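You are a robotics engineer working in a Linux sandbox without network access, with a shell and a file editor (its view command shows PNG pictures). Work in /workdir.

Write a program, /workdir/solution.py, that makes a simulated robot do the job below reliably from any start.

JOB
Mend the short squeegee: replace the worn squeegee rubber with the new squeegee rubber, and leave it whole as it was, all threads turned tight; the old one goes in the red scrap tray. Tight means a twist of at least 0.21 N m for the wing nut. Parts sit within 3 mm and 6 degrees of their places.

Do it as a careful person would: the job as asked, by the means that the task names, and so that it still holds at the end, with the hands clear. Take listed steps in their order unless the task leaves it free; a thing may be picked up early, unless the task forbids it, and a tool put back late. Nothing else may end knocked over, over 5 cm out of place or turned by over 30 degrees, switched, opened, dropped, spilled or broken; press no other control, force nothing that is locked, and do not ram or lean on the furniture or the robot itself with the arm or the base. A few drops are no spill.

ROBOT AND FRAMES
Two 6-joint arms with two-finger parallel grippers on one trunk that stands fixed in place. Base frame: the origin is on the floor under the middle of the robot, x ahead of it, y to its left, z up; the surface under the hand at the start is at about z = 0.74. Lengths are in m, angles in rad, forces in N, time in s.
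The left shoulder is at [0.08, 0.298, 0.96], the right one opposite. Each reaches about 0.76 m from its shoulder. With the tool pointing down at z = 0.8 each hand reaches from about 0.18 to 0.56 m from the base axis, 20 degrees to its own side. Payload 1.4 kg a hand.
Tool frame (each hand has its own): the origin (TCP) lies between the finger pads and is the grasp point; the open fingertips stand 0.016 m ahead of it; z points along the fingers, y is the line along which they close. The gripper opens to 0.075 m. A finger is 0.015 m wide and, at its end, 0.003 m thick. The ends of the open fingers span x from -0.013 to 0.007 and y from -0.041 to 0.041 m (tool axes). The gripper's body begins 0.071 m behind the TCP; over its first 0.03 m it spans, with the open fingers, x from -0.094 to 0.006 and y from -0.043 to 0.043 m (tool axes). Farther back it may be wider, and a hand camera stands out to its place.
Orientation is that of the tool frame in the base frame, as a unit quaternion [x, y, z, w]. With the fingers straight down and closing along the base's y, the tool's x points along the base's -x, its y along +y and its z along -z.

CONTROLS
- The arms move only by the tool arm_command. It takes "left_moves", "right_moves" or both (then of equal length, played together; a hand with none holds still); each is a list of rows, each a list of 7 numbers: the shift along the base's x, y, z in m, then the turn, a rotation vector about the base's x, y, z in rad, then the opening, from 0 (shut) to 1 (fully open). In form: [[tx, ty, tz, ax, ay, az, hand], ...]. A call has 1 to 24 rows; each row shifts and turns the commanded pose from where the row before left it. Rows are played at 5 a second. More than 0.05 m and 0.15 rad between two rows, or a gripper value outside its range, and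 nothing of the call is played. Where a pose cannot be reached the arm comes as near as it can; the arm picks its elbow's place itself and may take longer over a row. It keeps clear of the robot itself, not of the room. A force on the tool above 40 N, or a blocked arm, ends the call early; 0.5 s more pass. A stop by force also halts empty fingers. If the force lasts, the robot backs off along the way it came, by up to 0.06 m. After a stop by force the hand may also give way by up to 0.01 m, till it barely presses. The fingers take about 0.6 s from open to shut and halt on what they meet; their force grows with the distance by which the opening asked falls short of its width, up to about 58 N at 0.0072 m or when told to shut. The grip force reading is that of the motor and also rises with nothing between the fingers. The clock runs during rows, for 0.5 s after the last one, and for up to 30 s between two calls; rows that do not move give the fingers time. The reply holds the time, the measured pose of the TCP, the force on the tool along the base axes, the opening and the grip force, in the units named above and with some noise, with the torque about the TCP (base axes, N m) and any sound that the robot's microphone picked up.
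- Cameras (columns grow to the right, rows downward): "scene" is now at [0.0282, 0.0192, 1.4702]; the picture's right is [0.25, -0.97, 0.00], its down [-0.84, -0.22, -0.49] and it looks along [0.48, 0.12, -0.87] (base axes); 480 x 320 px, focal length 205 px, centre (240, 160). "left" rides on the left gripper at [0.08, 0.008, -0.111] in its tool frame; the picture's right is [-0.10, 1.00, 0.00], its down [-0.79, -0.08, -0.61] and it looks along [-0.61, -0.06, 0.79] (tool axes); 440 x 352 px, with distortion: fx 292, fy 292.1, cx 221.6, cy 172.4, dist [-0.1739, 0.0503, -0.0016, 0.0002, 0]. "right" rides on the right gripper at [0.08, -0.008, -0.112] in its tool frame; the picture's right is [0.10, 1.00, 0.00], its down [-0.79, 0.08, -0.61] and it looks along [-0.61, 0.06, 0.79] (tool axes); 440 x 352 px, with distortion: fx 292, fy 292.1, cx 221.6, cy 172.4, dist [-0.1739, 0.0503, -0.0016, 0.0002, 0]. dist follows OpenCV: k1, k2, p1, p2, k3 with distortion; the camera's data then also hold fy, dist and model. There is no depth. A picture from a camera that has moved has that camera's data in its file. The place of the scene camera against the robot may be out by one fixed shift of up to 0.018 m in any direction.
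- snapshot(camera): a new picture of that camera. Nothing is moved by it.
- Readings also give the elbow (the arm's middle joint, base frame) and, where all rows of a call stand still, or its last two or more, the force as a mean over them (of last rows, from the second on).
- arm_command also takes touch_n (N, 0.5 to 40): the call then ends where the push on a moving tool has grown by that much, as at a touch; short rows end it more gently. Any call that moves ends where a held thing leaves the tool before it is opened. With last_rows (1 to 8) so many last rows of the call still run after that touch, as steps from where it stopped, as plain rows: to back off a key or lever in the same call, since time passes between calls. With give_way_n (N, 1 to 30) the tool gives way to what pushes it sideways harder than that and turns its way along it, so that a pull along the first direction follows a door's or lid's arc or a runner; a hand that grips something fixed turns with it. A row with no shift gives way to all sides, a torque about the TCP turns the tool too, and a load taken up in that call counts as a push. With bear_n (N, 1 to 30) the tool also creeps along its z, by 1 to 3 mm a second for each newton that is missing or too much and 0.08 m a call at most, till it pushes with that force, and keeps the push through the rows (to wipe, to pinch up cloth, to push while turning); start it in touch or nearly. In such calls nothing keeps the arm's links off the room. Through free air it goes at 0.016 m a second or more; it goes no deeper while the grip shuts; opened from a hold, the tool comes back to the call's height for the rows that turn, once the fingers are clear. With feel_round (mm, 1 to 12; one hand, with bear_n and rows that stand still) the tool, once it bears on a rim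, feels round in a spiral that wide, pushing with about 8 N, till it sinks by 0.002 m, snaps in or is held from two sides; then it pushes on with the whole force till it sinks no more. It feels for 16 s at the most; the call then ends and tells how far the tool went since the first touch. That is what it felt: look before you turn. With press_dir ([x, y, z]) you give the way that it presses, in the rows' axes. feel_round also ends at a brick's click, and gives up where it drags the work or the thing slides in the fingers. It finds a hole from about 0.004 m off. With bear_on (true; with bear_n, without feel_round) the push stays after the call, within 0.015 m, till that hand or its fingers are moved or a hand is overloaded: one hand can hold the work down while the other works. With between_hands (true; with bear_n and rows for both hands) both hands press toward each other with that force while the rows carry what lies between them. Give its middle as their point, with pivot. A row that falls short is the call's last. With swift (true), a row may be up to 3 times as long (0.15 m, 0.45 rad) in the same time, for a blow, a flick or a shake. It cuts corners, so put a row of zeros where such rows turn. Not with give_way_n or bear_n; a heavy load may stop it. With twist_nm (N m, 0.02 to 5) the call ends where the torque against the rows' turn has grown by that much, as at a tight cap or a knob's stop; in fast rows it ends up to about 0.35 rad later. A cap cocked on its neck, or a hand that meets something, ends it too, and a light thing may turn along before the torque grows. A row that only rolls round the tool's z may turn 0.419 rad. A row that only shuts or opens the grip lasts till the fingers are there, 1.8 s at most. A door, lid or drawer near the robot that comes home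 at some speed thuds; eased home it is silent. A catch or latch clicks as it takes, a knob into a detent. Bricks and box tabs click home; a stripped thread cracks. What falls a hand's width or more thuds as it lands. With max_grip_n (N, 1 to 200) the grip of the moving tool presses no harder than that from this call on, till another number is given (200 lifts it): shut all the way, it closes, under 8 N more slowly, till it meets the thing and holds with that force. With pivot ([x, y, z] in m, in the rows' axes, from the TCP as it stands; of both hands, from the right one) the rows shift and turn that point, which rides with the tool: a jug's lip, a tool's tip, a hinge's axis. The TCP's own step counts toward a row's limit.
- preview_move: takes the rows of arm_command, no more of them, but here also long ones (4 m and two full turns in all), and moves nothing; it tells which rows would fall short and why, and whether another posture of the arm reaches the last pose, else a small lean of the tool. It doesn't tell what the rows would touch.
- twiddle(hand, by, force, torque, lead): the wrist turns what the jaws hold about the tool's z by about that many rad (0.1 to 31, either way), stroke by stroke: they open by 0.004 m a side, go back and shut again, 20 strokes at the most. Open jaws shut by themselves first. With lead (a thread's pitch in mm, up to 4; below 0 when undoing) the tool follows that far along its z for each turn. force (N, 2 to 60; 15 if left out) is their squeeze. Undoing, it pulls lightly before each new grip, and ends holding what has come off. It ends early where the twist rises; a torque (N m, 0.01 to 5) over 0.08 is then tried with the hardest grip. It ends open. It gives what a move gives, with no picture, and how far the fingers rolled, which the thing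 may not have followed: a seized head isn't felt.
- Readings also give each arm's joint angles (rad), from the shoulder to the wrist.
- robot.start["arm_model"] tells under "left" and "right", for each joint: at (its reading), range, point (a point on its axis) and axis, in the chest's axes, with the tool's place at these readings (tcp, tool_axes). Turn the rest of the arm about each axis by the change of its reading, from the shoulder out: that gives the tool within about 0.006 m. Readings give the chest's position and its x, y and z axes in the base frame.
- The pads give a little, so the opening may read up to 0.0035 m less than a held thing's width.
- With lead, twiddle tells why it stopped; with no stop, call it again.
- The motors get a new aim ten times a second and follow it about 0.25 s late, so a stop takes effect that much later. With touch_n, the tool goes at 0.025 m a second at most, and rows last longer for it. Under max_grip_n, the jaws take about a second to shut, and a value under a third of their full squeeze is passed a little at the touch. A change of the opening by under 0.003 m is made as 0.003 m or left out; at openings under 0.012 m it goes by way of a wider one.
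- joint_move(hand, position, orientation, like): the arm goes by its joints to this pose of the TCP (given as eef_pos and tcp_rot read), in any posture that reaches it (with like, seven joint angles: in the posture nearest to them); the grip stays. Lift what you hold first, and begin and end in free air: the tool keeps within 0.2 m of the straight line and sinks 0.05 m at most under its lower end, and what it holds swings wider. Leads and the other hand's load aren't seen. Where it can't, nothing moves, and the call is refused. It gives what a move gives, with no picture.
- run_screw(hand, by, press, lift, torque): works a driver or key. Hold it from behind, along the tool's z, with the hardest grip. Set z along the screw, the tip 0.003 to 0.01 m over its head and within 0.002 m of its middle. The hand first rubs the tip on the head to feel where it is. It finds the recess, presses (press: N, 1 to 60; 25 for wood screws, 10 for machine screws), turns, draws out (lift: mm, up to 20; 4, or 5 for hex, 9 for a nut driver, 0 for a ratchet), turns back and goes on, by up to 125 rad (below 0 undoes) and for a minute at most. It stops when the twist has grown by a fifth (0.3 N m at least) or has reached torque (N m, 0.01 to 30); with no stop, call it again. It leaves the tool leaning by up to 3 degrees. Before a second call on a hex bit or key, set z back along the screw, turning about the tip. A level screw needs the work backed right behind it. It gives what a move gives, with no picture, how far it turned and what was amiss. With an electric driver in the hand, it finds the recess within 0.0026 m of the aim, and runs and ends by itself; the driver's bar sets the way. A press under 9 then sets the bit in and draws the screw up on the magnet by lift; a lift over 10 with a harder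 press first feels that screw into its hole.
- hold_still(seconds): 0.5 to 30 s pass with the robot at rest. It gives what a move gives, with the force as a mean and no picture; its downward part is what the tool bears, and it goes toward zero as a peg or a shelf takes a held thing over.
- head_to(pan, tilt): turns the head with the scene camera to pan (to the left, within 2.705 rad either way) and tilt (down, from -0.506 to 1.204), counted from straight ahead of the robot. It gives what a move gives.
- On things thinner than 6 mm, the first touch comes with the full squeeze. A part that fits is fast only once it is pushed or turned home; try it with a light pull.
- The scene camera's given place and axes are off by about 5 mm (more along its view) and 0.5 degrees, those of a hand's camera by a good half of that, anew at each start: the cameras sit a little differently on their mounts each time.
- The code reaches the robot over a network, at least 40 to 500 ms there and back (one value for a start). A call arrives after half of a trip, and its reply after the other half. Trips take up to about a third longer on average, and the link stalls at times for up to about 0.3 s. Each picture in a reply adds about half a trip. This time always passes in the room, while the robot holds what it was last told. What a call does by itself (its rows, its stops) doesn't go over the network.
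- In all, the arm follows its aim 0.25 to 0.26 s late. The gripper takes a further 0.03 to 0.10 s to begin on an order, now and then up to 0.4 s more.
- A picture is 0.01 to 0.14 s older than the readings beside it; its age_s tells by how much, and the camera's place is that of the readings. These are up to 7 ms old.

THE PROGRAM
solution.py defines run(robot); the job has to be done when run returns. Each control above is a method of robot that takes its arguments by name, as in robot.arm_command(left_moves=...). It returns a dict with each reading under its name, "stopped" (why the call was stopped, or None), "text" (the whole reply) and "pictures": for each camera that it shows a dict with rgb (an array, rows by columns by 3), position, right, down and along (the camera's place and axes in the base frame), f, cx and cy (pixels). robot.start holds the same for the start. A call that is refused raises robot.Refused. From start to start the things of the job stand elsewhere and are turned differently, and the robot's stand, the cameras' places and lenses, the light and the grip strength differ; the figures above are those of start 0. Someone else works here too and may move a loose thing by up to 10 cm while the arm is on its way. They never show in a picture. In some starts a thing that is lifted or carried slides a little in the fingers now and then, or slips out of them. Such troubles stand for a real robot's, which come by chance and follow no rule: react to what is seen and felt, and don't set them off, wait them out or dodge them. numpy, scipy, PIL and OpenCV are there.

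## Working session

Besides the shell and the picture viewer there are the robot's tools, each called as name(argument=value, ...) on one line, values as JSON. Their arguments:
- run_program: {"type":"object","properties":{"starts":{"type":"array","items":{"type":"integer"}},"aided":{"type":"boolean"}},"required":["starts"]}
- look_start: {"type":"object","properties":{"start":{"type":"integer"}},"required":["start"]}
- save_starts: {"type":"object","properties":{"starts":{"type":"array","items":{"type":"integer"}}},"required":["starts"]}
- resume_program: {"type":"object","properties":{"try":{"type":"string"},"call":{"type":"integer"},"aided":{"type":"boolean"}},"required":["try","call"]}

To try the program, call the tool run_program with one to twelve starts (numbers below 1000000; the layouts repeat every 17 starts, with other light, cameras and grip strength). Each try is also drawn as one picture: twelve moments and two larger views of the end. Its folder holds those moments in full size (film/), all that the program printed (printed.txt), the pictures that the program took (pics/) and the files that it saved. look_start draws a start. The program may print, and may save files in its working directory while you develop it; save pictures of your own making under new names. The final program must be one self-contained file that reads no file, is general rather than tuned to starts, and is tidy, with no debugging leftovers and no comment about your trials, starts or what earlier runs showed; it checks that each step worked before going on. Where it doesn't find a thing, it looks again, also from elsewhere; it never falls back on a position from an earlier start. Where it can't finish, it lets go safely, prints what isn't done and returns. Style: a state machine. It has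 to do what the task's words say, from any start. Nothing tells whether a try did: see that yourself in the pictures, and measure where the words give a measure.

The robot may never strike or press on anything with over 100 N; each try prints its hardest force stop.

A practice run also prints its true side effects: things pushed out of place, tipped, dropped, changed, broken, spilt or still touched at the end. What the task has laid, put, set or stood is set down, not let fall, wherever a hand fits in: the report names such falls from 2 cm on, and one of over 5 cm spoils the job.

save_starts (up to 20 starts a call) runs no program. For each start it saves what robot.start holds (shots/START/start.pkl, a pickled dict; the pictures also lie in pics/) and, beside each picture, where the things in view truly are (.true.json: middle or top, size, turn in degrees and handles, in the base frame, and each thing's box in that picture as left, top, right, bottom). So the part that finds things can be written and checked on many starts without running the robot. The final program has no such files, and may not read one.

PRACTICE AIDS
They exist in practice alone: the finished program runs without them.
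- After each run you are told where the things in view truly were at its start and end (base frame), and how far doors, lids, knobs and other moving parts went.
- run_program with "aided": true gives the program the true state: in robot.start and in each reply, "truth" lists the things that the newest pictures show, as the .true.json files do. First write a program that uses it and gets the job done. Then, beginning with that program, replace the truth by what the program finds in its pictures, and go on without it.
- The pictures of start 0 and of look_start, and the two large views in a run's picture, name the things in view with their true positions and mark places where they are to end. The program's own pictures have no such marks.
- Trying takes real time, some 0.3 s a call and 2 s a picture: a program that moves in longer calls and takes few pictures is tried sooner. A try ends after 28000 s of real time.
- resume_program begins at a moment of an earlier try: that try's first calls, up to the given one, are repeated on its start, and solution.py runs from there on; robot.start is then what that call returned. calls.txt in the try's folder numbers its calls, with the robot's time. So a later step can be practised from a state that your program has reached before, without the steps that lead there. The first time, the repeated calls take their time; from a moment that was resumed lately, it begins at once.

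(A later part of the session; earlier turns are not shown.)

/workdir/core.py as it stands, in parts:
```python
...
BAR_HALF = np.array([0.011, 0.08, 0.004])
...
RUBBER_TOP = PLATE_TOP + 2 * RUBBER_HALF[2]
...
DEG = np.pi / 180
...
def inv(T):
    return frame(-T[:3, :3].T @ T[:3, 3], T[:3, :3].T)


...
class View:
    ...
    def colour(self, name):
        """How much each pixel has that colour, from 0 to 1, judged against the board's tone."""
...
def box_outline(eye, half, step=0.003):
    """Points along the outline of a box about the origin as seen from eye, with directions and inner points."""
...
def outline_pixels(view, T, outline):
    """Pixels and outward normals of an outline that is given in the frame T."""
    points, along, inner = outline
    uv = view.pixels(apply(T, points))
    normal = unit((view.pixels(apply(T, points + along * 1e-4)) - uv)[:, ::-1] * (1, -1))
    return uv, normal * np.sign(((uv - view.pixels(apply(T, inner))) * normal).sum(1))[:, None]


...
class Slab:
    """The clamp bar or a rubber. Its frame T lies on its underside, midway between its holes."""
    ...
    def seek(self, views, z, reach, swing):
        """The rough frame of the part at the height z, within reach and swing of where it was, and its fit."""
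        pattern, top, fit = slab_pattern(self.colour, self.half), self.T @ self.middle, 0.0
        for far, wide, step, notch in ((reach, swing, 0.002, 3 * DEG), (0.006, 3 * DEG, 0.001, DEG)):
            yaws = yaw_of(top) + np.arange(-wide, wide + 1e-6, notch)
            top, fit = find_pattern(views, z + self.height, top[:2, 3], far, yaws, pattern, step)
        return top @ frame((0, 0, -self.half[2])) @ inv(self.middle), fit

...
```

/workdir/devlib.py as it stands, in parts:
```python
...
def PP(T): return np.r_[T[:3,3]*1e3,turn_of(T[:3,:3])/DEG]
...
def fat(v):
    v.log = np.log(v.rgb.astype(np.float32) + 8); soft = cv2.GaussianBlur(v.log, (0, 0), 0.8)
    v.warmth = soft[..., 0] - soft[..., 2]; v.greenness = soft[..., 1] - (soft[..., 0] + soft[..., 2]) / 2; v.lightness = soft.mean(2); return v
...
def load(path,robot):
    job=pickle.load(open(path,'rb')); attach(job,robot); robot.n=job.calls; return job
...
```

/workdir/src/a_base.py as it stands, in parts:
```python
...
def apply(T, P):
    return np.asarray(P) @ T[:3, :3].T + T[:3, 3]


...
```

```bash
cd /workdir && cat src/g_job.py
```

```text
# ---------------------------------------------------------------- handling

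class Handling(Cell):
    """Finding, taking, carrying and setting down parts, and turning nuts."""
    FEELERS = np.array([(0, 0), (0, 0), (0, 0), (0, 1), (0, -1), (1, 0), (-1, 0), (0, 2), (0, -2)]) * 0.001

    def __init__(self, robot):
        super().__init__(robot)
        self.holder = Holder()
        self.bar = Slab("clamp bar", "dark", BAR_HALF, 0.0, RUBBER_TOP)
        self.old = Slab("worn rubber", "orange", RUBBER_HALF, RUBBER_HOLE_X, PLATE_TOP)
        self.new = Slab("new rubber", "green", RUBBER_HALF, RUBBER_HOLE_X)
        self.tray = Tray()
        self.nuts = [Nut(1), Nut(-1)]
        self.nuts[0].twin, self.nuts[1].twin = self.nuts[::-1]

    # -- finding

    def find(self, part, holding=None):
        """Looks for a part from more and more places round where it was last seen."""
        grid = [np.array([x, y]) for x in (-0.17, -0.08, 0.02) for y in np.arange(-0.3, 0.31, 0.1)]
        for place in [part.T[:2, 3]] + sorted(grid, key=lambda p: np.linalg.norm(p - part.T[:2, 3]))[:12]:
            if holding:
                hand, pose = holding, np.r_[place, holding.pose[2:]]
            else:
                hand = min(self.hands, key=lambda h: np.linalg.norm(place - h.shoulder()[:2]) + 0.04 * h.parked)
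                pose = np.r_[min(place[0], 0.05), place[1], 0.1, hand.bearing(place), LEAN]
            self.travel(hand, self.within_reach(hand, pose), None if holding else FULL_OPEN)
            if part.spot([self.look_past_load(hand)], 0.14 + np.linalg.norm(place - part.T[:2, 3])):
                return
        raise Trouble(f"the {part.name} was not found")

    def look_past_load(self, hand):
        view = self.look(hand)
        if hand.load:
            hand.load.follow(view)
            view.hidden = view.hidden | hand.load.cover(view)
        return view

    def free_places(self, part):
        """Frames on the bare board before the squeegee, clear of the other parts, the handiest first."""
        def spine(thing, T):
            return apply(T, [(0, 0, 0)]) if isinstance(thing, Nut) else apply(T @ thing.middle, np.outer(np.linspace(-1, 1, 9), thing.half * (0, 1, 0)))

        others = [p for p in (self.bar, self.old, self.new, self.tray, *self.nuts) if p is not part]
        if isinstance(part, Nut):
            wish, places = (-0.075, 0.06 * part.end), [frame((x, y, 0)) for x in (-0.075, -0.125) for y in np.arange(-0.18, 0.19, 0.03)]
        else:
            wish, places = (-0.13, 0.0), [frame((x - part.middle[0, 3], y, 0)) for x in (-0.13, -0.08) for y in np.arange(-0.24, 0.25, 0.04)]
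        clear = [T for T in places
                 if all(np.linalg.norm(spine(part, T)[:, None, :2] - spine(p, p.T)[:, :2], axis=-1).min() > (part.opening + p.opening) / 2 + 0.008
                        for p in others)]
        return sorted(clear, key=lambda T: np.linalg.norm(T[:2, 3] - wish))

    # -- taking

    def holding(self, part):
        return next((hand for hand in self.hands if hand.load is part), None)

    def goal_for(self, grip, part, goal):
        """A nut may face any way at its goal: it is turned to suit the wrist."""
        if isinstance(part, Nut):
            return flat_frame(*goal[:3, 3], grip.hand.bearing(goal[:3, 3]) - grip.angle)
        return goal

    def plan(self, part, T, goal):
        """The best grip for bringing the part from T to goal, or None."""
        def ease(grip):
            ends = (T, self.goal_for(grip, part, goal))
            poses = [grip.pose(F, up) for F in ends for up in (0, max(0.0, CARRY_HEIGHT - F[2, 3]))]
            return min(0.14, *(grip.hand.margin(p) for p in poses))

        grips = [(grip, ease(grip)) for hand in self.hands for grip in part.grips(hand)]
        grips = [(grip, spare - grip.cost - 0.015 * grip.hand.parked) for grip, spare in grips if spare > 0.0]
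        return max(grips, key=lambda g: g[1], default=(None,))[0]

    def close_in(self, grip, part):
        """Brings the open fingers round the part, looking on the way. Tells whether the part stayed where it was."""
        hand, tolerance = grip.hand, np.array([0.002, 0.002, 0.0014])
        self.travel(hand, grip.pose(part.T, part.height + 0.018), part.opening)
        earlier = []
        for k, above in enumerate([part.height + 0.003] + [0] * 9):
            before, view = part.T, self.look(hand)
            if not part.spot(earlier + [view]):
                self.find(part)
                return False
            if k < 2 and isinstance(part, Nut):
                earlier = [view]
            pose = grip.pose(part.T, above)
            off = gap(hand.frame_of(pose), view.tool)
            if apart(part.T, before) > 0.008:
                print(f"the {part.name} is {apart(part.T, before) * 1000:.0f} mm from where it was")
                return False
            if k > 1 and (abs(off[:3]) < tolerance * (1 + (k - 2) / 8)).all():
                return True
            self.check(hand, hand.correct(pose, np.array([0.7, 0.7, 0.8]) / max(1, k / 4)))
        raise Trouble(f"the fingers did not get round the {part.name}")

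    def pick(self, part, goal):
        """Takes the part with a hand that can bring it to goal, and lifts it. Returns that hand."""
        if self.holding(part):
            return self.holding(part)
        for _ in range(6):
            if part.lost:
                self.find(part)
            grip = self.plan(part, part.T, goal)
            if grip is None:
                self.hand_over(part, goal)
            elif self.close_in(grip, part):
                break
        else:
            raise Trouble(f"the {part.name} could not be taken")
        hand = grip.hand
        self.check(hand, hand.jaws(0, max_grip_n=FULL_GRIP))
        if not -0.0035 < hand.width - part.width < 0.0015:
            raise Trouble(f"the grip missed the {part.name}")
        part.take(self.look(hand))
        hand.load = part
        self.keep_place(hand)
        self.rise(hand, CARRY_HEIGHT + GRIP_HEIGHT)
        return hand

    def keep_place(self, hand):
        """Makes the place where the tool has come to rest its commanded one, with no push to either side."""
        hand.pose = np.r_[hand.where()[:3, 3], hand.pose[3:]]
        hand.trim = np.r_[-hand.unread[:3], hand.trim[3:]]

    def hand_over(self, part, goal):
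        """Brings a part to a place from which the other hand can take it on to goal."""
        for place in self.free_places(part):
            if self.plan(part, part.T, place) and self.plan(part, place, goal):
                return self.set_down(self.pick(part, place), place)
        raise Trouble(f"the {part.name} is out of reach")

    # -- placing

    def pose_for(self, hand, goal, z=None):
        """The hand's pose that puts its load at goal, or over it at the height z."""
        part = hand.load
        goal = flat_frame(*goal[:2, 3], goal[2, 3] if z is None else z, yaw_of(goal))
        if isinstance(part, Nut):
            goal = flat_frame(*goal[:3, 3], hand.bearing(goal[:3, 3]) - yaw_of(inv(part.held)))
        return pose_of(goal @ inv(part.held), hand.bearing(goal[:3, 3]))

    def let_go(self, hand):
        part, hand.load = hand.load, None
        part.T = level(hand.where() @ part.held)
        self.keep_place(hand)
        self.check(hand, hand.jaws(hand.width + 0.011))
        self.check(hand, hand.move(hand.shifted(z=0.012), pace=0.003, rest=1))
        return part

    def set_down(self, hand, goal):
        """Carries the load to goal, lowers it until it rests, and lets go."""
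        part = hand.load
        self.travel(hand, self.pose_for(hand, goal, goal[2, 3] + 0.025))
        known = part.follow(self.look(hand))
        self.check(hand, hand.correct(self.pose_for(hand, goal, goal[2, 3] + 0.012)))
        self.check(hand, hand.correct(self.pose_for(hand, goal, goal[2, 3] + (0.005 if known else 0.011))))
        self.lower(hand, self.pose_for(hand, goal, goal[2, 3] - 0.0015))
        self.let_go(hand)
        part.T = flat_frame(*part.T[:2, 3], goal[2, 3], yaw_of(part.T))
        if not part.spot([self.look(hand)]):
            part.lost = True

    def set_aside(self, part):
        hand = self.holding(part)
        for place in self.free_places(part):
            if hand.margin(self.pose_for(hand, place)) > 0.02 if hand else part.lost or self.plan(part, part.T, place):
                return self.set_down(self.pick(part, place), place)
        raise Trouble(f"there is no free place for the {part.name}")

    def measure_studs(self, hand, end, foot):
        """Finds the stud at that end, or both for 0, from across and from along the squeegee."""
        for height in (0.07, 0.085):
            views = []
            for yaw in (0, -hand.sign * np.pi / 2):
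                self.travel(hand, self.within_reach(hand, (0, end * STUD_Y, height, yaw, LEAN)), FULL_OPEN)
                views.append(self.look(hand))
            if all(view.sure for view in views) and self.holder.spot(views, (end,) if end else (-1, 1), foot):
                return
        raise Trouble("the studs were not made out")

    def enter_studs(self, hand, end):
        """Brings the holes of the load onto the tops of the studs; where it lands on them, it tries again a little aside."""
        part = hand.load
        for feeler in self.FEELERS:
            goal = self.holder.stud(end) @ frame((*feeler, 0))
            self.rise(hand, CARRY_HEIGHT + GRIP_HEIGHT)
            self.check(hand, hand.move(self.pose_for(hand, goal, STUD_TOP + 0.016), pace=0.004))
            self.check(hand, hand.move(self.pose_for(hand, goal, STUD_TOP + 0.011), pace=0.004, rest=2))
            for z in (0.008, 0.0045, 0.0015, -0.003):
                if not part.follow(self.look(hand)) and z > 0.004:
                    return False
                print("over studs", (gap(part.T, goal) * np.repeat([1000, 1 / DEG], 3)).round(2), hand.force)
                self.check(hand, hand.correct(self.pose_for(hand, goal, STUD_TOP + z), (0.8, 0.8, 0.8)))
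            if self.lower(hand, self.pose_for(hand, goal, STUD_TOP - 0.005)) < 0.003:
                hand.pose[:2] -= feeler
                return True
        return False

    def put_on_studs(self, part, end, seat):
        """Lowers a part over the stud at that end, or over both for 0, until it rests at the height seat."""
        if not self.holding(part):
            grip = self.plan(part, part.T, self.holder.stud(end, seat))
            self.measure_studs(grip.hand if grip else min(self.hands, key=lambda h: h.parked), end, min(seat, BAR_TOP))
        hand = self.pick(part, self.holder.stud(end, seat))
        if not end:
            self.travel(hand, self.pose_for(hand, self.holder.stud(0) @ frame((-0.04, 0, 0)), CARRY_HEIGHT))
            part.follow(self.look(hand))
        self.travel(hand, self.pose_for(hand, self.holder.stud(end), CARRY_HEIGHT))
        if not self.enter_studs(hand, end):
            self.set_aside(part)
            raise Trouble(f"the {part.name} did not go onto the studs and was set down")
        short = self.lower(hand, self.pose_for(hand, self.holder.stud(end), seat - 0.0015))
        print("short of seat", short, hand.force)
        if short > 0.006:
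            raise Trouble(f"the {part.name} sticks on the studs")
        self.let_go(hand)
        part.T = flat_frame(*self.holder.stud(end)[:2, 3], seat, yaw_of(part.T))
        return hand

    # -- turning nuts

    def turning_hand(self, nut):
        def ease(hand):
            p = self.holder.stud(nut.end, THREAD_START)[:3, 3]
            return min(0.14, *(hand.margin(np.r_[p, hand.bearing(p) + a, LEAN]) for a in (-np.pi / 2, 0, np.pi / 2))) - 0.015 * hand.parked

        return max(self.hands, key=ease)

    def nut_pose(self, hand, nut, angle, above=0.0):
        """The hand's pose at the nut on its stud, turned by angle from the middle of the wrist's range."""
        x, y, z = nut.T[:3, 3]
        return np.array([x, y, max(z + 0.004, BAR_TOP + 0.0055) + above, hand.bearing(nut.T[:3, 3]) + angle, LEAN])

    def gauge(self, hand, nut):
        """Measures how high a nut sits on its stud and how its wings stand, from two sides.

        Returns the wrist's own friction in turning clockwise from the one to the other."""
        self.travel_short(hand, self.nut_pose(hand, nut, np.pi / 3, 0.018))
        views, drag = [self.look(hand)], []
        for angle in (0, -np.pi / 6, -np.pi / 3):
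            self.check(hand, hand.move(self.nut_pose(hand, nut, angle, 0.018), rest=2))
            drag.append(hand.twisting())
        views.append(self.look(hand))
        T = flat_frame(*self.holder.stud(nut.end)[:2, 3], (BAR_TOP + THREAD_START) / 2, yaw_of(nut.T))
        T, fit = nut.match(views, T, 0.003, np.pi / 2, 0.004)
        print(f"nut {nut.end}: {(T[:3, 3] * 1000).round(2)} {yaw_of(T) / DEG:.0f} fit {fit:.2f} drag {np.round(drag, 2)}")
        if fit < 0.22:
            raise Trouble("the wing nut was not seen on its stud")
        nut.T = T
        nut.wound = T[2, 3] if T[2, 3] < THREAD_START - 0.0007 else max(nut.wound, min(T[2, 3], THREAD_START))
        return np.mean(drag)

    def travel_short(self, hand, pose):
        """Goes to a pose above a nut, directly where the hand is at that nut already."""
        if hand.parked or np.linalg.norm(hand.pose[:2] - pose[:2]) > 0.012:
            return self.travel(hand, pose, SWING_OPEN)
        self.ease_open(hand, SWING_OPEN)
        self.check(hand, hand.move(np.r_[pose[:3], hand.pose[3:]], pace=0.006))
        self.check(hand, hand.move(pose, spin=0.3, rest=1))

    def ease_open(self, hand, opening):
        """Takes the push off whatever the fingers grip, and opens them."""
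        self.keep_place(hand)
        self.check(hand, hand.move(hand.shifted(z=-0.001)))
        self.check(hand, hand.jaws(opening, max_grip_n=FULL_GRIP))

    def strokes(self, hand, nut, sense, count):
        """Grips a nut by its hub count times over, and yields each time the angle by which the wrist can turn it.

        The sense is 1 for undoing and -1 for doing up. The hand bears down, and grips hard only where the nut may be
        tight, so that the squeegee stays flat in its cleats."""
        begin = np.clip(wrap(sense * (yaw_of(nut.T) - hand.bearing(nut.T[:3, 3])) + 0.2, np.pi) - 0.2, -np.pi / 2, np.pi / 2)
        self.check(hand, hand.move(self.nut_pose(hand, nut, sense * begin, 0.018), spin=0.3))
        self.check(hand, hand.move(self.nut_pose(hand, nut, sense * begin, 0.008), pace=0.004, rest=1))
        self.look(hand)
        self.check(hand, hand.correct(self.nut_pose(hand, nut, sense * begin)))
        trim = hand.trim
        for k in range(count):
            pose = self.nut_pose(hand, nut, sense * begin)
            if k:
                self.ease_open(hand, SWING_OPEN)
                above = self.nut_pose(hand, nut, sense * begin, 0.005 - trim[2])
                self.check(hand, hand.move(np.r_[above[:3], hand.pose[3:]], above, pose, trim=trim, pace=0.004, spin=0.35, rest=2))
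            first = hand.miss()[:3]
            n = self.settle(hand, pose)
            trim = hand.trim
            print("stroke", k, (first * 1000).round(1), (hand.miss()[:3] * 1000).round(1), n, "trim", (hand.trim * np.repeat([1000, 1 / DEG], 3)).round(1), end=" ")
            self.check(hand, hand.jaws(0, max_grip_n=FULL_GRIP if nut.T[2, 3] < BAR_TOP + PITCH else LIGHT_GRIP))
            if not -0.0035 < hand.width - nut.width < 0.0015:
                raise Trouble(f"the grip missed the hub of the wing nut {hand.width}")
            self.keep_place(hand)
            self.check(hand, hand.move(hand.shifted(z=-BEAR_DOWN)))
            print("F", hand.force[2], end=" ")
            yield np.pi / 2 - begin
            print("w", hand.width, "F", hand.force, "tw %.2f" % hand.twisting(), "z %.1f" % (1000 * (hand.where()[2, 3] - nut.T[2, 3])))
            begin = -np.pi / 2

    def settle(self, hand, pose):
        """Corrects the hand's place until it is close enough to pose for a grip."""
        for k in range(9):
            off = abs(hand.miss()[:3]) / (0.0018, 0.0018, 0.0013)
            if off.max() < 1 + k / 10:
                return k
            if off.max() > 7:
                break
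            self.check(hand, hand.correct(pose, np.array([0.7, 0.7, 0.8]) / (1 + k / 6)))
        raise Trouble("the hand did not come to rest at the wing nut")

    def swing(self, hand, nut, angle, **options):
        """Turns the gripped nut about its stud, and follows its thread. Returns why it ended early, or None."""
        arm, climb, start = hand.where()[:3, 3] - nut.T[:3, 3], angle * PITCH / (2 * np.pi), hand.pose
        poses = [start + np.r_[(turn((0, 0, s * angle)) - np.eye(3)) @ arm + (0, 0, s * climb), s * angle, 0]
                 for s in np.linspace(0, 1, int(abs(angle) / 0.7) + 2)[1:]]
        why = hand.move(*poses, **options)
        nut.wound = (nut.wound if angle > 0 else nut.T[2, 3]) + (hand.pose[3] - start[3]) * PITCH / (2 * np.pi)
        nut.T = flat_frame(*nut.T[:2, 3], np.clip(nut.wound, BAR_TOP, THREAD_START), hand.pose[3])
        return why

    def undo(self, hand, nut, height):
        """Undoes a nut by half turns until it is wound up to that height."""
        for angle in self.strokes(hand, nut, 1, 20):
            self.check(hand, self.swing(hand, nut, angle, spin=0.33, rest=1))
            if nut.wound > height:
                break

    def run_down(self, hand, nut, count):
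        """Does a nut up briskly by half turns. Tells whether it ran freely."""
        return not any(self.swing(hand, nut, -angle, spin=0.3, rest=1, twist_nm=TIGHT * 0.8) for angle in self.strokes(hand, nut, -1, count))

    def tighten(self, hand, nut, drag):
        """Does a nut up in steps that grow shorter as the twist rises. Tells whether it became tight."""
        spare = TIGHT / 4
        for left in self.strokes(hand, nut, -1, 5):
            while left > 1e-6:
                step = min(left, np.clip(0.9 * spare / NUT_STIFFNESS + 2 * DEG, 4 * DEG, 35 * DEG))
                self.check(hand, self.swing(hand, nut, -step, rest=2))
                left, spare = left - step, min(TIGHT + drag - hand.twisting(), spare + 0.12)
                print("%.0f:%.2f" % (step / DEG, hand.twisting() - drag), end=" ")
                if spare < 0:
                    print("tight")
                    return True
        return False


# ---------------------------------------------------------------- the job

class Job(Handling):
    """The state machine. Each state does one step, checks it, and names the next state."""
    STEPS = {"survey_bench": "find the squeegee and the parts", "unscrew_nut": "unscrew the wing nuts",
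             "remove_nut": "take the wing nuts off", "remove_bar": "take the clamp bar off",
             "scrap_old": "put the worn rubber in the scrap tray", "fit_new": "fit the new rubber",
             "fit_bar": "put the clamp bar back", "fit_nut": "put the wing nuts back",
             "tighten_nut": "tighten the wing nuts", "inspect": "check the mended squeegee"}
    TRIES = 8

    def __init__(self, robot):
        super().__init__(robot)
        self.state, self.nut = "survey_bench", self.nuts[0]
        self.mended = False
        self.failures = {}

    def run(self):
        while self.state in self.STEPS:
            self.step()
        self.finish()

    def step(self):
        try:
            self.state = getattr(self, self.state)()
        except (Trouble, self.robot.Refused) as trouble:
            print(f"{self.STEPS[self.state]}: {trouble}")
            key = self.state, self.nut.end
            self.failures[key] = self.failures.get(key, 0) + 1
            self.recover()
            if self.failures[key] >= self.TRIES:
                names = list(self.STEPS)
                print("not done: " + "; ".join(self.STEPS[name] for name in names[names.index(self.state):]))
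                self.state = "given_up"

    def recover(self):
        """Frees a hand that has no load from whatever it grips, and takes it up."""
        for hand in self.hands:
            try:
                if not hand.load and hand.opening < 0.01:
                    self.ease_open(hand, min(FULL_OPEN, max(hand.width + 0.012, 0.03)))
                self.rise(hand, CARRY_HEIGHT + GRIP_HEIGHT)
            except (Trouble, self.robot.Refused) as trouble:
                print(f"raising the {hand.side} hand: {trouble}")

    def finish(self):
        for hand in self.hands:
            try:
                if hand.load:
                    self.set_aside(hand.load)
                if not hand.parked:
                    self.park(hand)
            except (Trouble, self.robot.Refused) as trouble:
                print(f"clearing the {hand.side} hand: {trouble}")
        if self.state == "done":
            print("done: the new rubber is clamped, both wing nuts are tight, and the worn rubber is in the scrap tray")

    def survey_bench(self):
        self.board = Board()
        for hand in self.hands:
            hand.forget()
        self.find_squeegee_from_afar()
        self.survey()
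        for part in (self.new, self.tray):
            part.lost = True
            if not part.spot(self.board.views, 0.36):
                self.find(part)
            print(part.name, (part.T[:3, 3] * 1000).round(1), yaw_of(part.T) / DEG)
        return "unscrew_nut"

    def unscrew_nut(self):
        nut = self.nut
        hand = self.turning_hand(nut)
        for _ in range(5):
            self.gauge(hand, nut)
            if nut.wound > THREAD_CLEARED:
                return "remove_nut"
            self.undo(hand, nut, THREAD_CLEARED)
        raise Trouble("the wing nut does not come free")

    def remove_nut(self):
        self.set_aside(self.nut)
        if self.nut is self.nuts[0]:
            self.nut = self.nuts[1]
            return "unscrew_nut"
        return "remove_bar"

    def remove_bar(self):
        self.set_aside(self.bar)
        return "scrap_old"

    def place_in_tray(self):
        T = self.tray.T @ frame((-self.old.middle[0, 3], 0, TRAY_FLOOR))
        return min((T, self.old.turned(T)), key=lambda F: abs(wrap(yaw_of(F) - yaw_of(self.old.T))))

    def scrap_old(self):
        hand = self.pick(self.old, self.place_in_tray())
        for _ in range(4):
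            before, views = self.tray.T, []
            for shift in ((-0.07, 0.04, 0), (0, 0, 0)):
                self.travel(hand, self.within_reach(hand, self.pose_for(hand, frame(shift) @ self.place_in_tray(), CARRY_HEIGHT)))
                views.append(self.look_past_load(hand))
            if not self.tray.spot(views):
                self.find(self.tray, hand)
            elif apart(self.tray.T, before) < 0.01:
                break
        else:
            raise Trouble("the scrap tray was not made out")
        print("tray", (self.tray.T[:3, 3] * 1000).round(1), yaw_of(self.tray.T) / DEG)
        if hand.margin(self.pose_for(hand, self.place_in_tray())) < 0:
            self.set_aside(self.old)
            raise Trouble("the scrap tray is out of reach with this grip")
        self.set_down(hand, self.place_in_tray())
        print("old", self.old.lost, (gap(self.old.T, self.place_in_tray()) * np.repeat([1000, 1 / DEG], 3)).round(2))
        if not self.tray.holds(self.old):
            raise Trouble("the worn rubber does not lie in the scrap tray")
        return "inspect" if self.mended else "fit_new"

    def fit_slab(self, part, seat):
        hand = self.put_on_studs(part, 0, seat)
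        seen = part.spot([self.look(hand)], 0.03)
        print(part.name, seen, (gap(part.T, self.holder.stud(0, seat)) * np.repeat([1000, 1 / DEG], 3)).round(2))
        if not seen or (abs(gap(part.T, self.holder.stud(0, seat))[:3]) > (0.003, 0.005, 0.004)).any():
            raise Trouble(f"the {part.name} does not lie on its seat")

    def fit_new(self):
        self.fit_slab(self.new, PLATE_TOP)
        return "fit_bar"

    def fit_bar(self):
        self.fit_slab(self.bar, RUBBER_TOP)
        self.nut = self.nuts[1]
        return "fit_nut"

    def fit_nut(self):
        self.put_on_studs(self.nut, self.nut.end, THREAD_START)
        return "tighten_nut"

    def tighten_nut(self):
        nut = self.nut
        hand = self.turning_hand(nut)
        drag = self.gauge(hand, nut)
        for _ in range(6):
            free = int((nut.T[2, 3] - BAR_TOP - 0.0007) / PITCH * 2)
            stiff = not self.run_down(hand, nut, free) if free > 1 else self.tighten(hand, nut, drag)
            drag = self.gauge(hand, nut)
            if stiff and nut.T[2, 3] > BAR_TOP + 0.0012:
                self.undo(hand, nut, nut.wound + 2 * PITCH)
                raise Trouble("the wing nut binds before it is down")
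            if stiff and free <= 1:
                self.nut = self.nuts[0]
                return "fit_nut" if nut is self.nuts[1] else "inspect"
        raise Trouble("the wing nut does not become tight")

    def inspect(self):
        self.mended = True
        for part in (self.bar, self.tray, self.old):
            self.find(part)
        print("inspect", (gap(self.bar.T, self.holder.stud(0, RUBBER_TOP)) * np.repeat([1000, 1 / DEG], 3)).round(2))
        if apart(self.bar.T, self.holder.stud(0, RUBBER_TOP)) > 0.008:
            raise Trouble("the squeegee is not where it was")
        return "done" if self.tray.holds(self.old) else "scrap_old"


def run(robot):
    Job(robot).run()
```

```bash
cd /workdir && cat devlib.py lg.sh build.sh ed.py; ls runs | tail -20; ls runs/025_start10
```

```text
import sys, pickle, time, traceback, builtins, os, glob
sys.path.insert(0,'/workdir')
import numpy as np
np.set_printoptions(suppress=True,linewidth=170,precision=2)
import core
from core import *
_f=open('dev.txt','w')
SPY=[None]
def log(*a,end='\n'):
    _f.write((f'[{SPY[0].n}] ' if SPY[0] and log.fresh else '')+' '.join(str(x) for x in a)+end); _f.flush(); log.fresh=end=='\n'
log.fresh=True
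core.print=log
class Spy:
    def __init__(s,robot): s._r=robot; s.start=robot.start; s.Refused=robot.Refused; s.n=0; s.truth=None; s.clock=0; SPY[0]=s; s.pics=0
    def __getattr__(s,name):
        f=getattr(s._r,name)
        def g(**kw):
            r=f(**kw); s.n+=1
            if r.get('truth'): s.truth=r['truth']
            if r.get('pictures'): s.pics+=1
            s.clock=r.get('clock',s.clock)
            if r.get('stopped'): log('STOP',r['stopped'],r['text'][:200].replace('\n',' '))
            for k in r:
                if 'sound' in k or 'heard' in k: log('SOUND',r[k])
            return r
        return g
U=np.repeat([1e3,1/DEG],3)
def PP(T): return np.r_[T[:3,3]*1e3,turn_of(T[:3,:3])/DEG]
def things(robot,*names):
    return [(t['name'][:9],[round(x*1000) for x in t['centre']],round(t['yaw']),t['tilt']) for t in (robot.truth or []) if 'centre' in t and any(n in t['name'] for n in names)]
def attach(job,robot):
    job.robot=robot
    for h in job.hands: h.robot=robot
def slim(v):
    import copy
    v=copy.copy(v); v.log=v.warmth=v.greenness=v.lightness=v.tensor=None; return v
def fat(v):
    v.log = np.log(v.rgb.astype(np.float32) + 8); soft = cv2.GaussianBlur(v.log, (0, 0), 0.8)
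    v.warmth = soft[..., 0] - soft[..., 2]; v.greenness = soft[..., 1] - (soft[..., 0] + soft[..., 2]) / 2; v.lightness = soft.mean(2); return v
def save(job,name):
    r=job.robot; job.calls=r.n; attach(job,None)
    views=job.board.views; sights=[h.sights for h in job.hands]
    if len(glob.glob('s_*.pkl')): 
        job.board.views=[]
        for h in job.hands: h.sights=[]
    pickle.dump(job,open(name,'wb')); attach(job,r); job.board.views=views
    for h,s in zip(job.hands,sights): h.sights=s
def load(path,robot):
    job=pickle.load(open(path,'rb')); attach(job,robot); robot.n=job.calls; return job
VIEWS=[]
_look=Cell.look
def look(self,hand):
    v=_look(self,hand); VIEWS.append((self.robot.n,getattr(self,'state',''),hand.side,slim(v)))
    log('   look',hand.side[0],'' if v.sure else 'UNSURE',v.tool[:3,3]*1e3,'miss',hand.miss()*U,'F',hand.force,'w',hand.width,things(self.robot,*WATCH.get(self.state,('nut',))) if self.robot.truth else '')
    return v
WATCH={'remove_bar':('bar','holder'),'scrap_old':('worn','holder','tray'),'fit_new':('new','holder'),'fit_bar':('bar','new','holder')}
Cell.look=look
_swing=Handling.swing
SPYSWING=[False]
def swing(self,hand,nut,angle,**o):
    why=_swing(self,hand,nut,angle,**o)
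    if SPYSWING[0] and abs(angle)>1:
        self.robot.snapshot(camera=hand.side); log(things(self.robot,'holder'),end=' ')
    return why
Handling.swing=swing
def drive(robot,path=None,until=None,patch=None):
    robot=Spy(robot); t=time.time()
    try:
        job=load(path,robot) if path else Job(robot)
        if patch: patch(job)
        while job.state in job.STEPS and job.state!=until:
            log('=== STATE',job.state,job.nut.end,'clock',robot.clock,'pics',robot.pics,'real %.0f'%(time.time()-t))
            job.step()
            save(job,f's_{robot.n}.pkl')
        if job.state!=until: job.finish()
        log('=== END',job.state,'clock',robot.clock,'pics',robot.pics,'real %.0f'%(time.time()-t),job.failures)
        print(job.state,job.failures)
    except Exception: log(traceback.format_exc()); print('EXC')
    pickle.dump(VIEWS,open('views.pkl','wb'))
#!/bin/bash
# lg.sh run from to [grep -v pattern]
awk -v a=$2 -v b=$3 '{n=substr($1,2)+0; if(n>=a && n<=b) print}' runs/$1/dev.txt | grep -v "${4:-@@@@}" | sed "s/  */ /g; s/\[ /[/g; s/ \]/]/g; s/('wing nut', /(n/g; s/('squeegee ', /(h/g; s/('clamp bar', /(b/g; s/('new squee', /(new/g; s/('worn sque', /(old/g; s/('red scrap', /(t/g; s/, /,/g" | cut -c1-${W:-230}
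#!/bin/bash
cd /workdir; cat src/[a-y]_*.py > core.py
def sub(f,a,b):
    f='/workdir/'+f; s=open(f).read(); assert s.count(a)==1,(f,a,s.count(a)); open(f,'w').write(s.replace(a,b))
def between(f,a,b,new):
    f='/workdir/'+f; s=open(f).read(); assert s.count(a)==1,(f,a,s.count(a)); i=s.index(a); j=s.index(b,i) if b else len(s); open(f,'w').write(s[:i]+new+s[j:])
020_start1
021_start1
022_start1
022_start14
022_start26
022_start9
023_start9
024_start9
025_start1
025_start10
025_start11
025_start12
025_start14
025_start2
025_start26
025_start4
025_start6
025_start7
025_start8
025_start9
calls.txt
dev.txt
film
film.png
pics
printed.txt
s_158.pkl
s_189.pkl
s_310.pkl
s_335.pkl
s_35.pkl
s_370.pkl
s_404.pkl
s_440.pkl
s_474.pkl
s_506.pkl
s_539.pkl
s_574.pkl
s_607.pkl
solution.py
views.pkl
```

```bash
cd /workdir && W=260 ./lg.sh 025_start10 305 410; ls runs/025_start10/pics | sed -n '1,400p' | tr '\n' ' ' | cut -c1-1500
```

```text
[310] look r [0.65 -43.06 53.18] miss [-0.5 -1.81 -2.18 -0.22 -0.15 -0.38] F [-0.6 -0.44 0.44] w 0.0427 [(n[380,71,758],147,0),(n[456,-36,787],108,0)]
[310] nut -1: [0.4 -45.94 29.05] 108 fit 0.51 drag [0.07 0.11 0.06]
[310] === STATE remove_nut -1 clock 594.6 pics 37 real 754
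[313] look r [4.56 -50.98 66.96] miss [-4.16 5.04 2.08 0.62 0.34 0.91] F [6.9 4.3 -0.8] w 0.0297 [(n[380,71,758],147,0),(n[456,-36,787],108,0)]
[315] look r [-0.8 -47.24 56.64] miss [0.93 1.45 -2.6 0.29 -0.15 0.19] F [2.41 1.14 0.95] w 0.0297 [(n[380,71,758],147,0),(n[456,-36,787],108,0)]
[317] look r [0.44 -46.2 37.25] miss [-0.09 0.43 -5.2 0.01 0.21 0.19] F [-0.44 -0.22 2.02] w 0.0297 [(n[380,71,758],147,0),(n[456,-36,787],108,0)]
[319] look r [-0.84 -46.51 33.1] miss [1.07 0.69 -1.05 0.1 0.13 0.02] F [-2.11 -1.89 1.65] w 0.0297 [(n[380,71,758],147,0),(n[456,-36,787],108,0)]
[321] look r [0.01 -45.78 33.01] miss [0.22 -0.03 -0.97 -0.04 0.29 -0.05] F [-2.64 -2.3 1.95] w 0.0115 [(n[380,71,758],147,0),(n[455,-35,787],105,0)]
[321] take [-0.18 0.54 0. 0. 0. 0.] 0.2544634090447278
[327] look r [-74.62 -61.8 32.59] miss [-0.72 1.55 -3.62 -0.34 -0.27 -0.59] F [0.9 -0.2 2.4] w 0.0115 [(n[380,71,758],147,0),(n[381,-51,787],37,1)]
[327] follow nut [-0.1 -0.1 -0. -12.4 14.5 0.2] 0.21 0.23
[335] look r [-77.21 -61.56 12.86] miss [0.62 0.55 2.8 0.16 0.16 -0.17] F [0.6 0.5 -3.7] w 0.0227 [(n[380,71,758],147,0),(n[379,-51,758],36,0)]
[335] === STATE remove_bar -1 clock 629.5 pics 44 real 795
[339] look r [2.5 -20.45 48.55] miss [-2.5 2.45 -4.55 0.41 0.54 0.57] F [-0.3 -0.4 2.7] w 0.0378 [(b[455,9,768],-90,0),(h[479,10,767],-90,0)]
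[342] look r [1.53 -2.41 102.75] miss [-1.53 2.41 -2.75 -0.35 0.08 -0.42] F [-7.5 -6.1 -0.8] w 0.0745 [(b[455,9,768],-90,0),(h[479,10,767],-90,0)]
[345] look r [2.54 -21.41 47.36] miss [-2.54 3.06 -4.68 0.5 0.43 0.45] F [-1.4 0.3 1.7] w 0.0378 [(b[455,9,768],-90,0),(h[479,10,767],-90,0)]
[348] look r [4.33 -1.96 100.86] miss [-4.19 1.6 -0.86 -0.36 0.11 -0.66] F [2.4 2.3 1.4] w 0.0745 [(b[455,9,768],-90,0),(h[479,10,767],-90,0)]
[351] look r [1.37 -22.06 43.85] miss [-1.12 4.07 -1.83 0.58 0.1 0.58] F [1.3 1.9 1.6] w 0.0378 [(b[455,9,768],-90,0),(h[479,10,767],-90,0)]
[354] look r [1.8 -2.69 101.77] miss [-1.42 2.7 -1.77 -0.44 -0.01 -0.43] F [-5.1 -4.4 -0.6] w 0.0745 [(b[455,9,768],-90,0),(h[479,10,767],-90,0)]
[357] look r [1.83 -20.14 46.68] miss [-1.41 2.37 -5.12 0.62 0.18 0.42] F [-0.8 -0.1 2.5] w 0.0378 [(b[455,9,768],-90,0),(h[479,10,767],-90,0)]
[357] the clamp bar is 71 mm from where it was
[361] look r [3.3 -94.78 44.95] miss [-4.23 6.19 -4.23 0.56 0.46 0.7] F [-1.1 -1.1 2.1] w 0.0378 [(b[455,9,768],-90,0),(h[479,10,767],-90,0)]
[364] look r [3.81 -72.83 103.14] miss [-4.42 2.28 -3.14 -0.39 0.29 -0.69] F [-4.9 -4.6 -0.8] w 0.0745 [(b[455,9,768],-90,0),(h[479,10,767],-90,0)]
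[367] look r [1.7 -28.42 50.67] miss [-3.53 5.32 -3.35 0.44 0.23 0.49] F [-0.6 -0.6 2.6] w 0.0378 [(b[455,9,768],-90,0),(h[479,10,767],-90,0)]
[370] look r [1.81 -8.12 102.28] miss [-3.42 3.01 -2.28 -0.42 0.15 -0.7] F [-7.3 -7.1 -1.5] w 0.0745 [(b[455,9,768],-90,0),(h[479,10,767],-90,0)]
[370] take the clamp bar off: the clamp bar could not be taken
[370] === STATE remove_bar -1 clock 678.5 pics 55 real 835
[373] look r [1.21 -24.54 47.82] miss [-1.94 4.38 -3.14 0.4 0.41 0.25] F [-0.2 -1.3 3.] w 0.0378 [(b[455,9,768],-90,0),(h[479,10,767],-90,0)]
[373] the clamp bar is 78 mm from where it was
[377] look r [1.08 -102.08 44.24] miss [-2.14 3.51 -1.86 0.51 0.33 0.46] F [-0.5 0. 2.7] w 0.0378 [(b[455,9,768],-90,0),(h[479,10,767],-90,0)]
[380] look r [1.27 -82.13 100.63] miss [-2.33 1.63 -0.63 -0.21 0.12 -0.47] F [-4. -3.6 -1.7] w 0.0745 [(b[455,9,768],-90,0),(h[479,10,767],-90,0)]
[383] look r [-1.01 -27.03 52.09] miss [-1.11 3.14 -4.27 0.63 0.21 0.37] F [-1.4 -1.2 1.6] w 0.0378 [(b[455,9,768],-90,0),(h[479,10,767],-90,0)]
[386] look r [0.52 -8.71 101.72] miss [-2.51 2.81 -1.72 -0.32 0.11 -0.86] F [-8. -6.5 -1.2] w 0.0745 [(b[455,9,768],-90,0),(h[479,10,767],-90,0)]
[389] look r [1.78 -23.15 46.43] miss [-1.75 3.58 -3.87 0.51 0.31 0.59] F [-0.1 0.6 2.3] w 0.0378 [(b[455,9,768],-90,0),(h[479,10,767],-90,0)]
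[392] look r [3.97 -3.72 103.88] miss [-3.92 2.19 -3.88 -0.45 0.01 -0.8] F [-7.5 -6. -1.7] w 0.0745 [(b[455,9,768],-90,0),(h[479,10,767],-90,0)]
[395] look r [1.27 -21.57 46.1] miss [-1.19 3.39 -3.7 0.63 0.14 0.33] F [0.6 0.4 2.] w 0.0378 [(b[455,9,768],-90,0),(h[479,10,767],-90,0)]
[398] look r [3.68 -3.5 102.17] miss [-3.43 3.32 -2.17 -0.29 0.12 -0.56] F [-6.7 -6.3 -0.7] w 0.0745 [(b[455,9,768],-90,0),(h[479,10,767],-90,0)]
[401] look r [0.58 -23.19 43.46] miss [-0.08 4.92 -2.05 0.7 0.06 0.23] F [-7.5 -5.3 0.3] w 0.0378 [(b[455,9,768],-90,0),(h[479,10,767],-90,0)]
[404] look r [4.39 -2.52 102.26] miss [-3.82 2.27 -2.26 -0.32 0.17 -0.65] F [-8.1 -6.1 -1.1] w 0.0745 [(b[455,9,768],-90,0),(h[479,10,767],-90,0)]
[404] take the clamp bar off: the clamp bar could not be taken
[404] === STATE remove_bar -1 clock 725.5 pics 66 real 874
[407] look r [1.93 -20.48 45.22] miss [-1.52 2.86 -3.77 0.47 0.19 0.23] F [-1.3 0. 1.8] w 0.0378 [(b[455,9,768],-90,0),(h[479,10,767],-90,0)]
[409] look r [0.8 -21.54 27.93] miss [-1.53 2.85 -0.29 0.54 0.12 0.25] F [-0.43 -0.33 1.79] w 0.0378 [(b[455,9,768],-90,0),(h[479,10,767],-90,0)]
000_left.json 000_left.png 000_right.json 000_right.png 000_scene.json 000_scene.png 001_scene.json 001_scene.png 003_left.json 003_left.png 005_left.json 005_left.png 008_left.json 008_left.png 010_left.json 010_left.png 013_left.json 013_left.png 015_left.json 015_left.png 017_left.json 017_left.png 021_left.json 021_left.png 025_right.json 025_right.png 028_right.json 028_right.png 030_right.json 030_right.png 033_right.json 033_right.png 035_right.json 035_right.png 038_right.json 038_right.png 040_right.json 040_right.png 043_right.json 043_right.png 049_left.json 049_left.png 054_left.json 054_left.png 058_left.json 058_left.png 187_left.json 187_left.png 192_left.json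 192_left.png 195_left.json 195_left.png 197_left.json 197_left.png 199_left.json 199_left.png 201_left.json 201_left.png 203_left.json 203_left.png 205_left.json 205_left.png 208_left.json 208_left.png 210_left.json 210_left.png 216_left.json 216_left.png 225_left.json 225_left.png 230_right.json 230_right.png 235_right.json 235_right.png 238_right.json 238_right.png 351_right.json 351_right.png 355_right.json 355_right.png 358_right.json 358_right.png 360_right.json 360_right.png 362_right.json 362_right.png 364_right.json 364_right.png 367_right.json 367_right.png 373_right.json 373_right.png 381_right.json 381_right.png 385_right.json 385_right.png 388_right.json 388_right.png 392_right.json 392_right.png 395_right.json 395_right.png 398_right.json 398_right.png 401_right.json 401_right.png 404_right.j
```

```bash
cd /workdir && W=260 ./lg.sh 025_start11 315 400; cat mont.py zoom.py
```

```text
[322] look r [-76.63 -62.79 9.39] miss [1.15 2.7 5.92 0.19 -0.22 0.45] F [-0.4 0.3 -3.2] w 0.0228 [(n[380,-31,758],38,0),(n[381,-150,758],23,0)]
[322] === STATE remove_bar -1 clock 661.0 pics 39 real 857
[326] look r [0.89 -24.55 42.44] miss [-0.89 6.55 1.56 0.77 0.57 -0.16] F [-1.4 -0.4 1.1] w 0.0377 [(b[456,-91,768],-90,0),(h[480,-90,767],-90,0)]
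[328] look r [0.95 -21. 26.79] miss [-0.7 3.14 0.67 0.75 0.16 -0.12] F [-2.3 -1.51 1.82] w 0.0377 [(b[456,-91,768],-90,0),(h[480,-90,767],-90,0)]
[331] look r [0.44 -3.86 94.63] miss [-0.32 4.02 5.37 0.38 -0.38 -1.28] F [0.2 -1.2 -0.8] w 0.0747 [(b[456,-91,768],-90,0),(h[480,-90,767],-90,0)]
[334] look r [0.79 -24.02 41.95] miss [0.13 5. 1.44 0.92 0.56 -0.53] F [-1.2 0.5 2.9] w 0.0377 [(b[456,-91,768],-90,0),(h[480,-90,767],-90,0)]
[334] the clamp bar is 60 mm from where it was
[338] look r [1.23 -84.81 38.04] miss [-0.7 5.97 2.2 0.98 0.61 -0.39] F [0.4 0. 2.1] w 0.0377 [(b[456,-91,768],-90,0),(h[480,-90,767],-90,0)]
[341] look r [0.51 -65.04 92.82] miss [0.16 4.29 7.18 0.19 -0.68 -1.39] F [0.2 -0.5 -2.5] w 0.0747 [(b[456,-91,768],-90,0),(h[480,-90,767],-90,0)]
[344] look r [2.75 -24.6 39.96] miss [-1.33 6.76 2.47 0.85 0.68 -0.21] F [0.1 -0.7 2.2] w 0.0377 [(b[456,-91,768],-90,0),(h[480,-90,767],-90,0)]
[347] look r [1.68 -4.08 93.29] miss [-0.33 4.25 6.71 0.27 -0.44 -1.44] F [5.8 2.9 -0.6] w 0.0747 [(b[456,-91,768],-90,0),(h[480,-90,767],-90,0)]
[350] look r [1.04 -23.86 41.98] miss [-0.17 4.81 1.46 1.04 0.6 -0.25] F [-0.5 0. 2.2] w 0.0377 [(b[456,-91,768],-90,0),(h[480,-90,767],-90,0)]
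[350] the clamp bar is 77 mm from where it was
[354] look r [2.4 -103.13 40.11] miss [-1.7 6.58 1.65 0.68 0.8 -0.21] F [-0.2 -0.8 1.7] w 0.0377 [(b[456,-91,768],-90,0),(h[480,-90,767],-90,0)]
[357] look r [0.22 -83.15 93.68] miss [0.32 4.68 6.32 0.14 -0.66 -1.2] F [0.4 -0.7 -2.5] w 0.0747 [(b[456,-91,768],-90,0),(h[480,-90,767],-90,0)]
[357] take the clamp bar off: the clamp bar could not be taken
[357] === STATE remove_bar -1 clock 721.1 pics 50 real 904
[360] look r [1.3 -23.53 40.83] miss [-0.04 5.92 1.91 0.86 0.41 -0.31] F [-2. -0.1 2.1] w 0.0377 [(b[456,-91,768],-90,0),(h[480,-90,767],-90,0)]
[363] look r [0.03 -4.21 93.11] miss [1.24 4.61 6.89 0.26 -0.58 -1.45] F [-0.6 -1.5 -2.] w 0.0747 [(b[456,-91,768],-90,0),(h[480,-90,767],-90,0)]
[366] look r [0.94 -24.26 41.96] miss [0.01 5.15 1.37 0.75 0.59 -0.41] F [-0.7 0.6 2.4] w 0.0377 [(b[456,-91,768],-90,0),(h[480,-90,767],-90,0)]
[366] the clamp bar is 79 mm from where it was
[370] look r [1.22 -104.63 40.19] miss [-0.46 6.87 1.15 0.96 0.53 -0.19] F [-0.8 -0.9 1.2] w 0.0377 [(b[456,-91,768],-90,0),(h[480,-90,767],-90,0)]
[373] look r [-0.14 -83.94 94.64] miss [0.72 4.29 5.36 0.09 -0.53 -1.3] F [5.5 1. -0.9] w 0.0747 [(b[456,-91,768],-90,0),(h[480,-90,767],-90,0)]
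[376] look r [2.57 -23.82 40.44] miss [-0.9 6.54 1.47 1.02 0.41 0.02] F [-1.4 -0.2 2.2] w 0.0377 [(b[456,-91,768],-90,0),(h[480,-90,767],-90,0)]
[379] look r [1. -3.72 93.15] miss [0.62 4.45 6.85 0.36 -0.57 -1.2] F [0.6 -0.3 -2.] w 0.0747 [(b[456,-91,768],-90,0),(h[480,-90,767],-90,0)]
[382] look r [0.47 -24.11 42.15] miss [0.38 4.95 1.49 1.09 0.69 -0.16] F [-0.6 0.2 1.6] w 0.0377 [(b[456,-91,768],-90,0),(h[480,-90,767],-90,0)]
[382] the clamp bar is 77 mm from where it was
[386] look r [0.94 -103.78 40.2] miss [-0.24 7.17 1.14 0.96 0.6 -0.01] F [-0.2 0.1 2.] w 0.0377 [(b[456,-91,768],-90,0),(h[480,-90,767],-90,0)]
[389] look r [-0.76 -82.82 93.85] miss [1.3 4.32 6.15 0. -0.79 -1.43] F [-1. -0.2 -2.2] w 0.0747 [(b[456,-91,768],-90,0),(h[480,-90,767],-90,0)]
[389] take the clamp bar off: the clamp bar could not be taken
[389] === STATE remove_bar -1 clock 775.4 pics 60 real 948
[392] look r [1.61 -23.29 40.54] miss [0.09 6.08 1.38 0.91 0.4 -0.5] F [-2.1 -0.3 1.7] w 0.0377 [(b[456,-91,768],-90,0),(h[480,-90,767],-90,0)]
[395] look r [1.1 -3.63 93.21] miss [0.56 4.43 6.79 0.28 -0.68 -1.24] F [4.9 2.3 -1.1] w 0.0747 [(b[456,-91,768],-90,0),(h[480,-90,767],-90,0)]
[398] look r [0.14 -24.47 42.29] miss [0.65 5.33 1.4 0.95 0.39 -0.33] F [-1.5 1. 1.9] w 0.0377 [(b[456,-91,768],-90,0),(h[480,-90,767],-90,0)]
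import sys
from PIL import Image, ImageDraw
def mont(files,out,cols=3,sc=1.5,crop=None):
    ims=[Image.open(f).convert('RGB') for f in files]
    if crop: ims=[i.crop(crop) for i in ims]
    w=int(max(i.width for i in ims)*sc); h=int(max(i.height for i in ims)*sc)
    rows=(len(ims)+cols-1)//cols
    W=Image.new('RGB',(w*cols,h*rows))
    for k,(i,f) in enumerate(zip(ims,files)):
        i=i.resize((int(i.width*sc),int(i.height*sc)),Image.BICUBIC)
        ImageDraw.Draw(i).text((3,3),f.split('/')[-1],fill=(255,0,255))
        W.paste(i,(w*(k%cols),h*(k//cols)))
    W.save(out)
if __name__=='__main__':
    out=sys.argv[1]; cols=int(sys.argv[2]); sc=float(sys.argv[3]); fs=sys.argv[4:]; crop=None
    if fs[0].startswith('crop='): crop=tuple(int(x) for x in fs[0][5:].split(',')); fs=fs[1:]
    mont(fs,out,cols,sc,crop)
import sys,pickle,numpy as np,cv2
from core import *
from builtins import print
def crop(v,P,r=50,k=3,marks=None):
    u,w=v.pixels([P])[0]
    M=np.array([[k,0,k*(r-u)],[0,k,k*(r-w)]],float)
    im=cv2.warpAffine(v.rgb,M,(2*r*k,2*r*k),flags=cv2.INTER_CUBIC)
    if marks is not None:
        for p in marks: cv2.circle(im,tuple((M@np.r_[p,1]).round().astype(int).tolist()),0,(255,0,255),-1)
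    return im
def sheet(ims,cols,out='my/m1.png'):
    ims=list(ims)
    while len(ims)%cols: ims.append(ims[0]*0)
    cv2.imwrite(out,np.vstack([np.hstack(ims[i:i+cols]) for i in range(0,len(ims),cols)])[...,::-1])
```

```bash
cd /workdir && cat > t_bar.py <<'E'
import sys,os,pickle
sys.path.insert(0,'/workdir'); os.chdir('/workdir/my')
from devlib import *
from builtins import print
import cv2
ims=[]
def draw(v,part,T,col=(255,0,255)):
    im=v.rgb.copy()
    uv,_=outline_pixels(v,T@part.middle,box_outline(apply(inv(T@part.middle),v.eye),part.half))
    for p in uv: cv2.circle(im,tuple(p.round().astype(int).tolist()),0,col,-1)
    return im
for run,calls in (('025_start10',(339,342,357)),('025_start11',(326,328,334))):
    V=pickle.load(open(f'/workdir/runs/{run}/views.pkl','rb'))
    for n,st,side,v in V:
        if n in calls:
            fat(v); bar=Slab("clamp bar","dark",BAR_HALF,0.0,RUBBER_TOP)
            near,fit=bar.seek([v],RUBBER_TOP,0.012,6*DEG)
            T,share=bar.fit([v],bar.T,bar.LYING)
            far,ffit=bar.seek([v],RUBBER_TOP,0.14,np.pi/2)
            print(run,n,v.tone,PP(near),fit,PP(T),share,PP(far),ffit)
            ims.append(np.vstack([draw(v,bar,T),(np.dstack([v.colour('dark')]*3)*255).astype(np.uint8)]))
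cv2.imwrite('m1.png',np.vstack([np.hstack(ims[:3]),np.hstack(ims[3:])])[...,::-1])
E
python t_bar.py
```

```text
025_start10 339 [0.37 0.03 5.18] [ -1.89 -18.03  15.     0.     0.     1.  ] 0.3177642185830669 [-1.07 -0.17 12.79  0.25  1.09 -0.04] 0.8467741935483871 [ -1. -90.  15.   0.   0.   0.] 0.37488209729334104
025_start10 342 [0.37 0.03 5.18] [-1. -1. 15.  0.  0.  0.] 0.8450470602903971 [ 0.14 -0.36 13.63 -0.14  0.43 -0.56] 0.9904761904761905 [-1. -1. 15.  0.  0.  0.] 0.8450470602903971
025_start10 357 [0.37 0.03 5.18] [ -1.89 -18.03  15.     0.     0.     1.  ] 0.3637726944601337 [-0.83 -0.39 13.11  0.15  0.45 -0.08] 0.8709677419354839 [ -1. -85.  15.   0.   0.   0.] 0.4060242415909958
025_start11 326 [0.31 0.03 5.3 ] [ 0. -3. 15.  0.  0.  0.] 0.4024326312643754 [ 0.12  0.15 13.56  0.31  0.29  0.36] 0.8629032258064516 [ 0. -3. 15.  0.  0.  0.] 0.4024326312643754
025_start11 328 [0.31 0.03 5.3 ] [-1.   -4.02 15.    0.    0.    1.  ] 0.35363238468414593 [ 0.17 -0.05 13.91  0.16  0.9   0.22] 0.7903225806451613 [  0. -88.  15.   0.   0.   0.] 0.36894501187293016
025_start11 334 [0.31 0.03 5.3 ] [-1.   -4.02 15.    0.    0.    1.  ] 0.3907198259136212 [ 0.17  0.04 13.73  0.27 -0.54  0.34] 0.8709677419354839 [  0. -77.  15.   0.   0.   0.] 0.40068076945777653
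```

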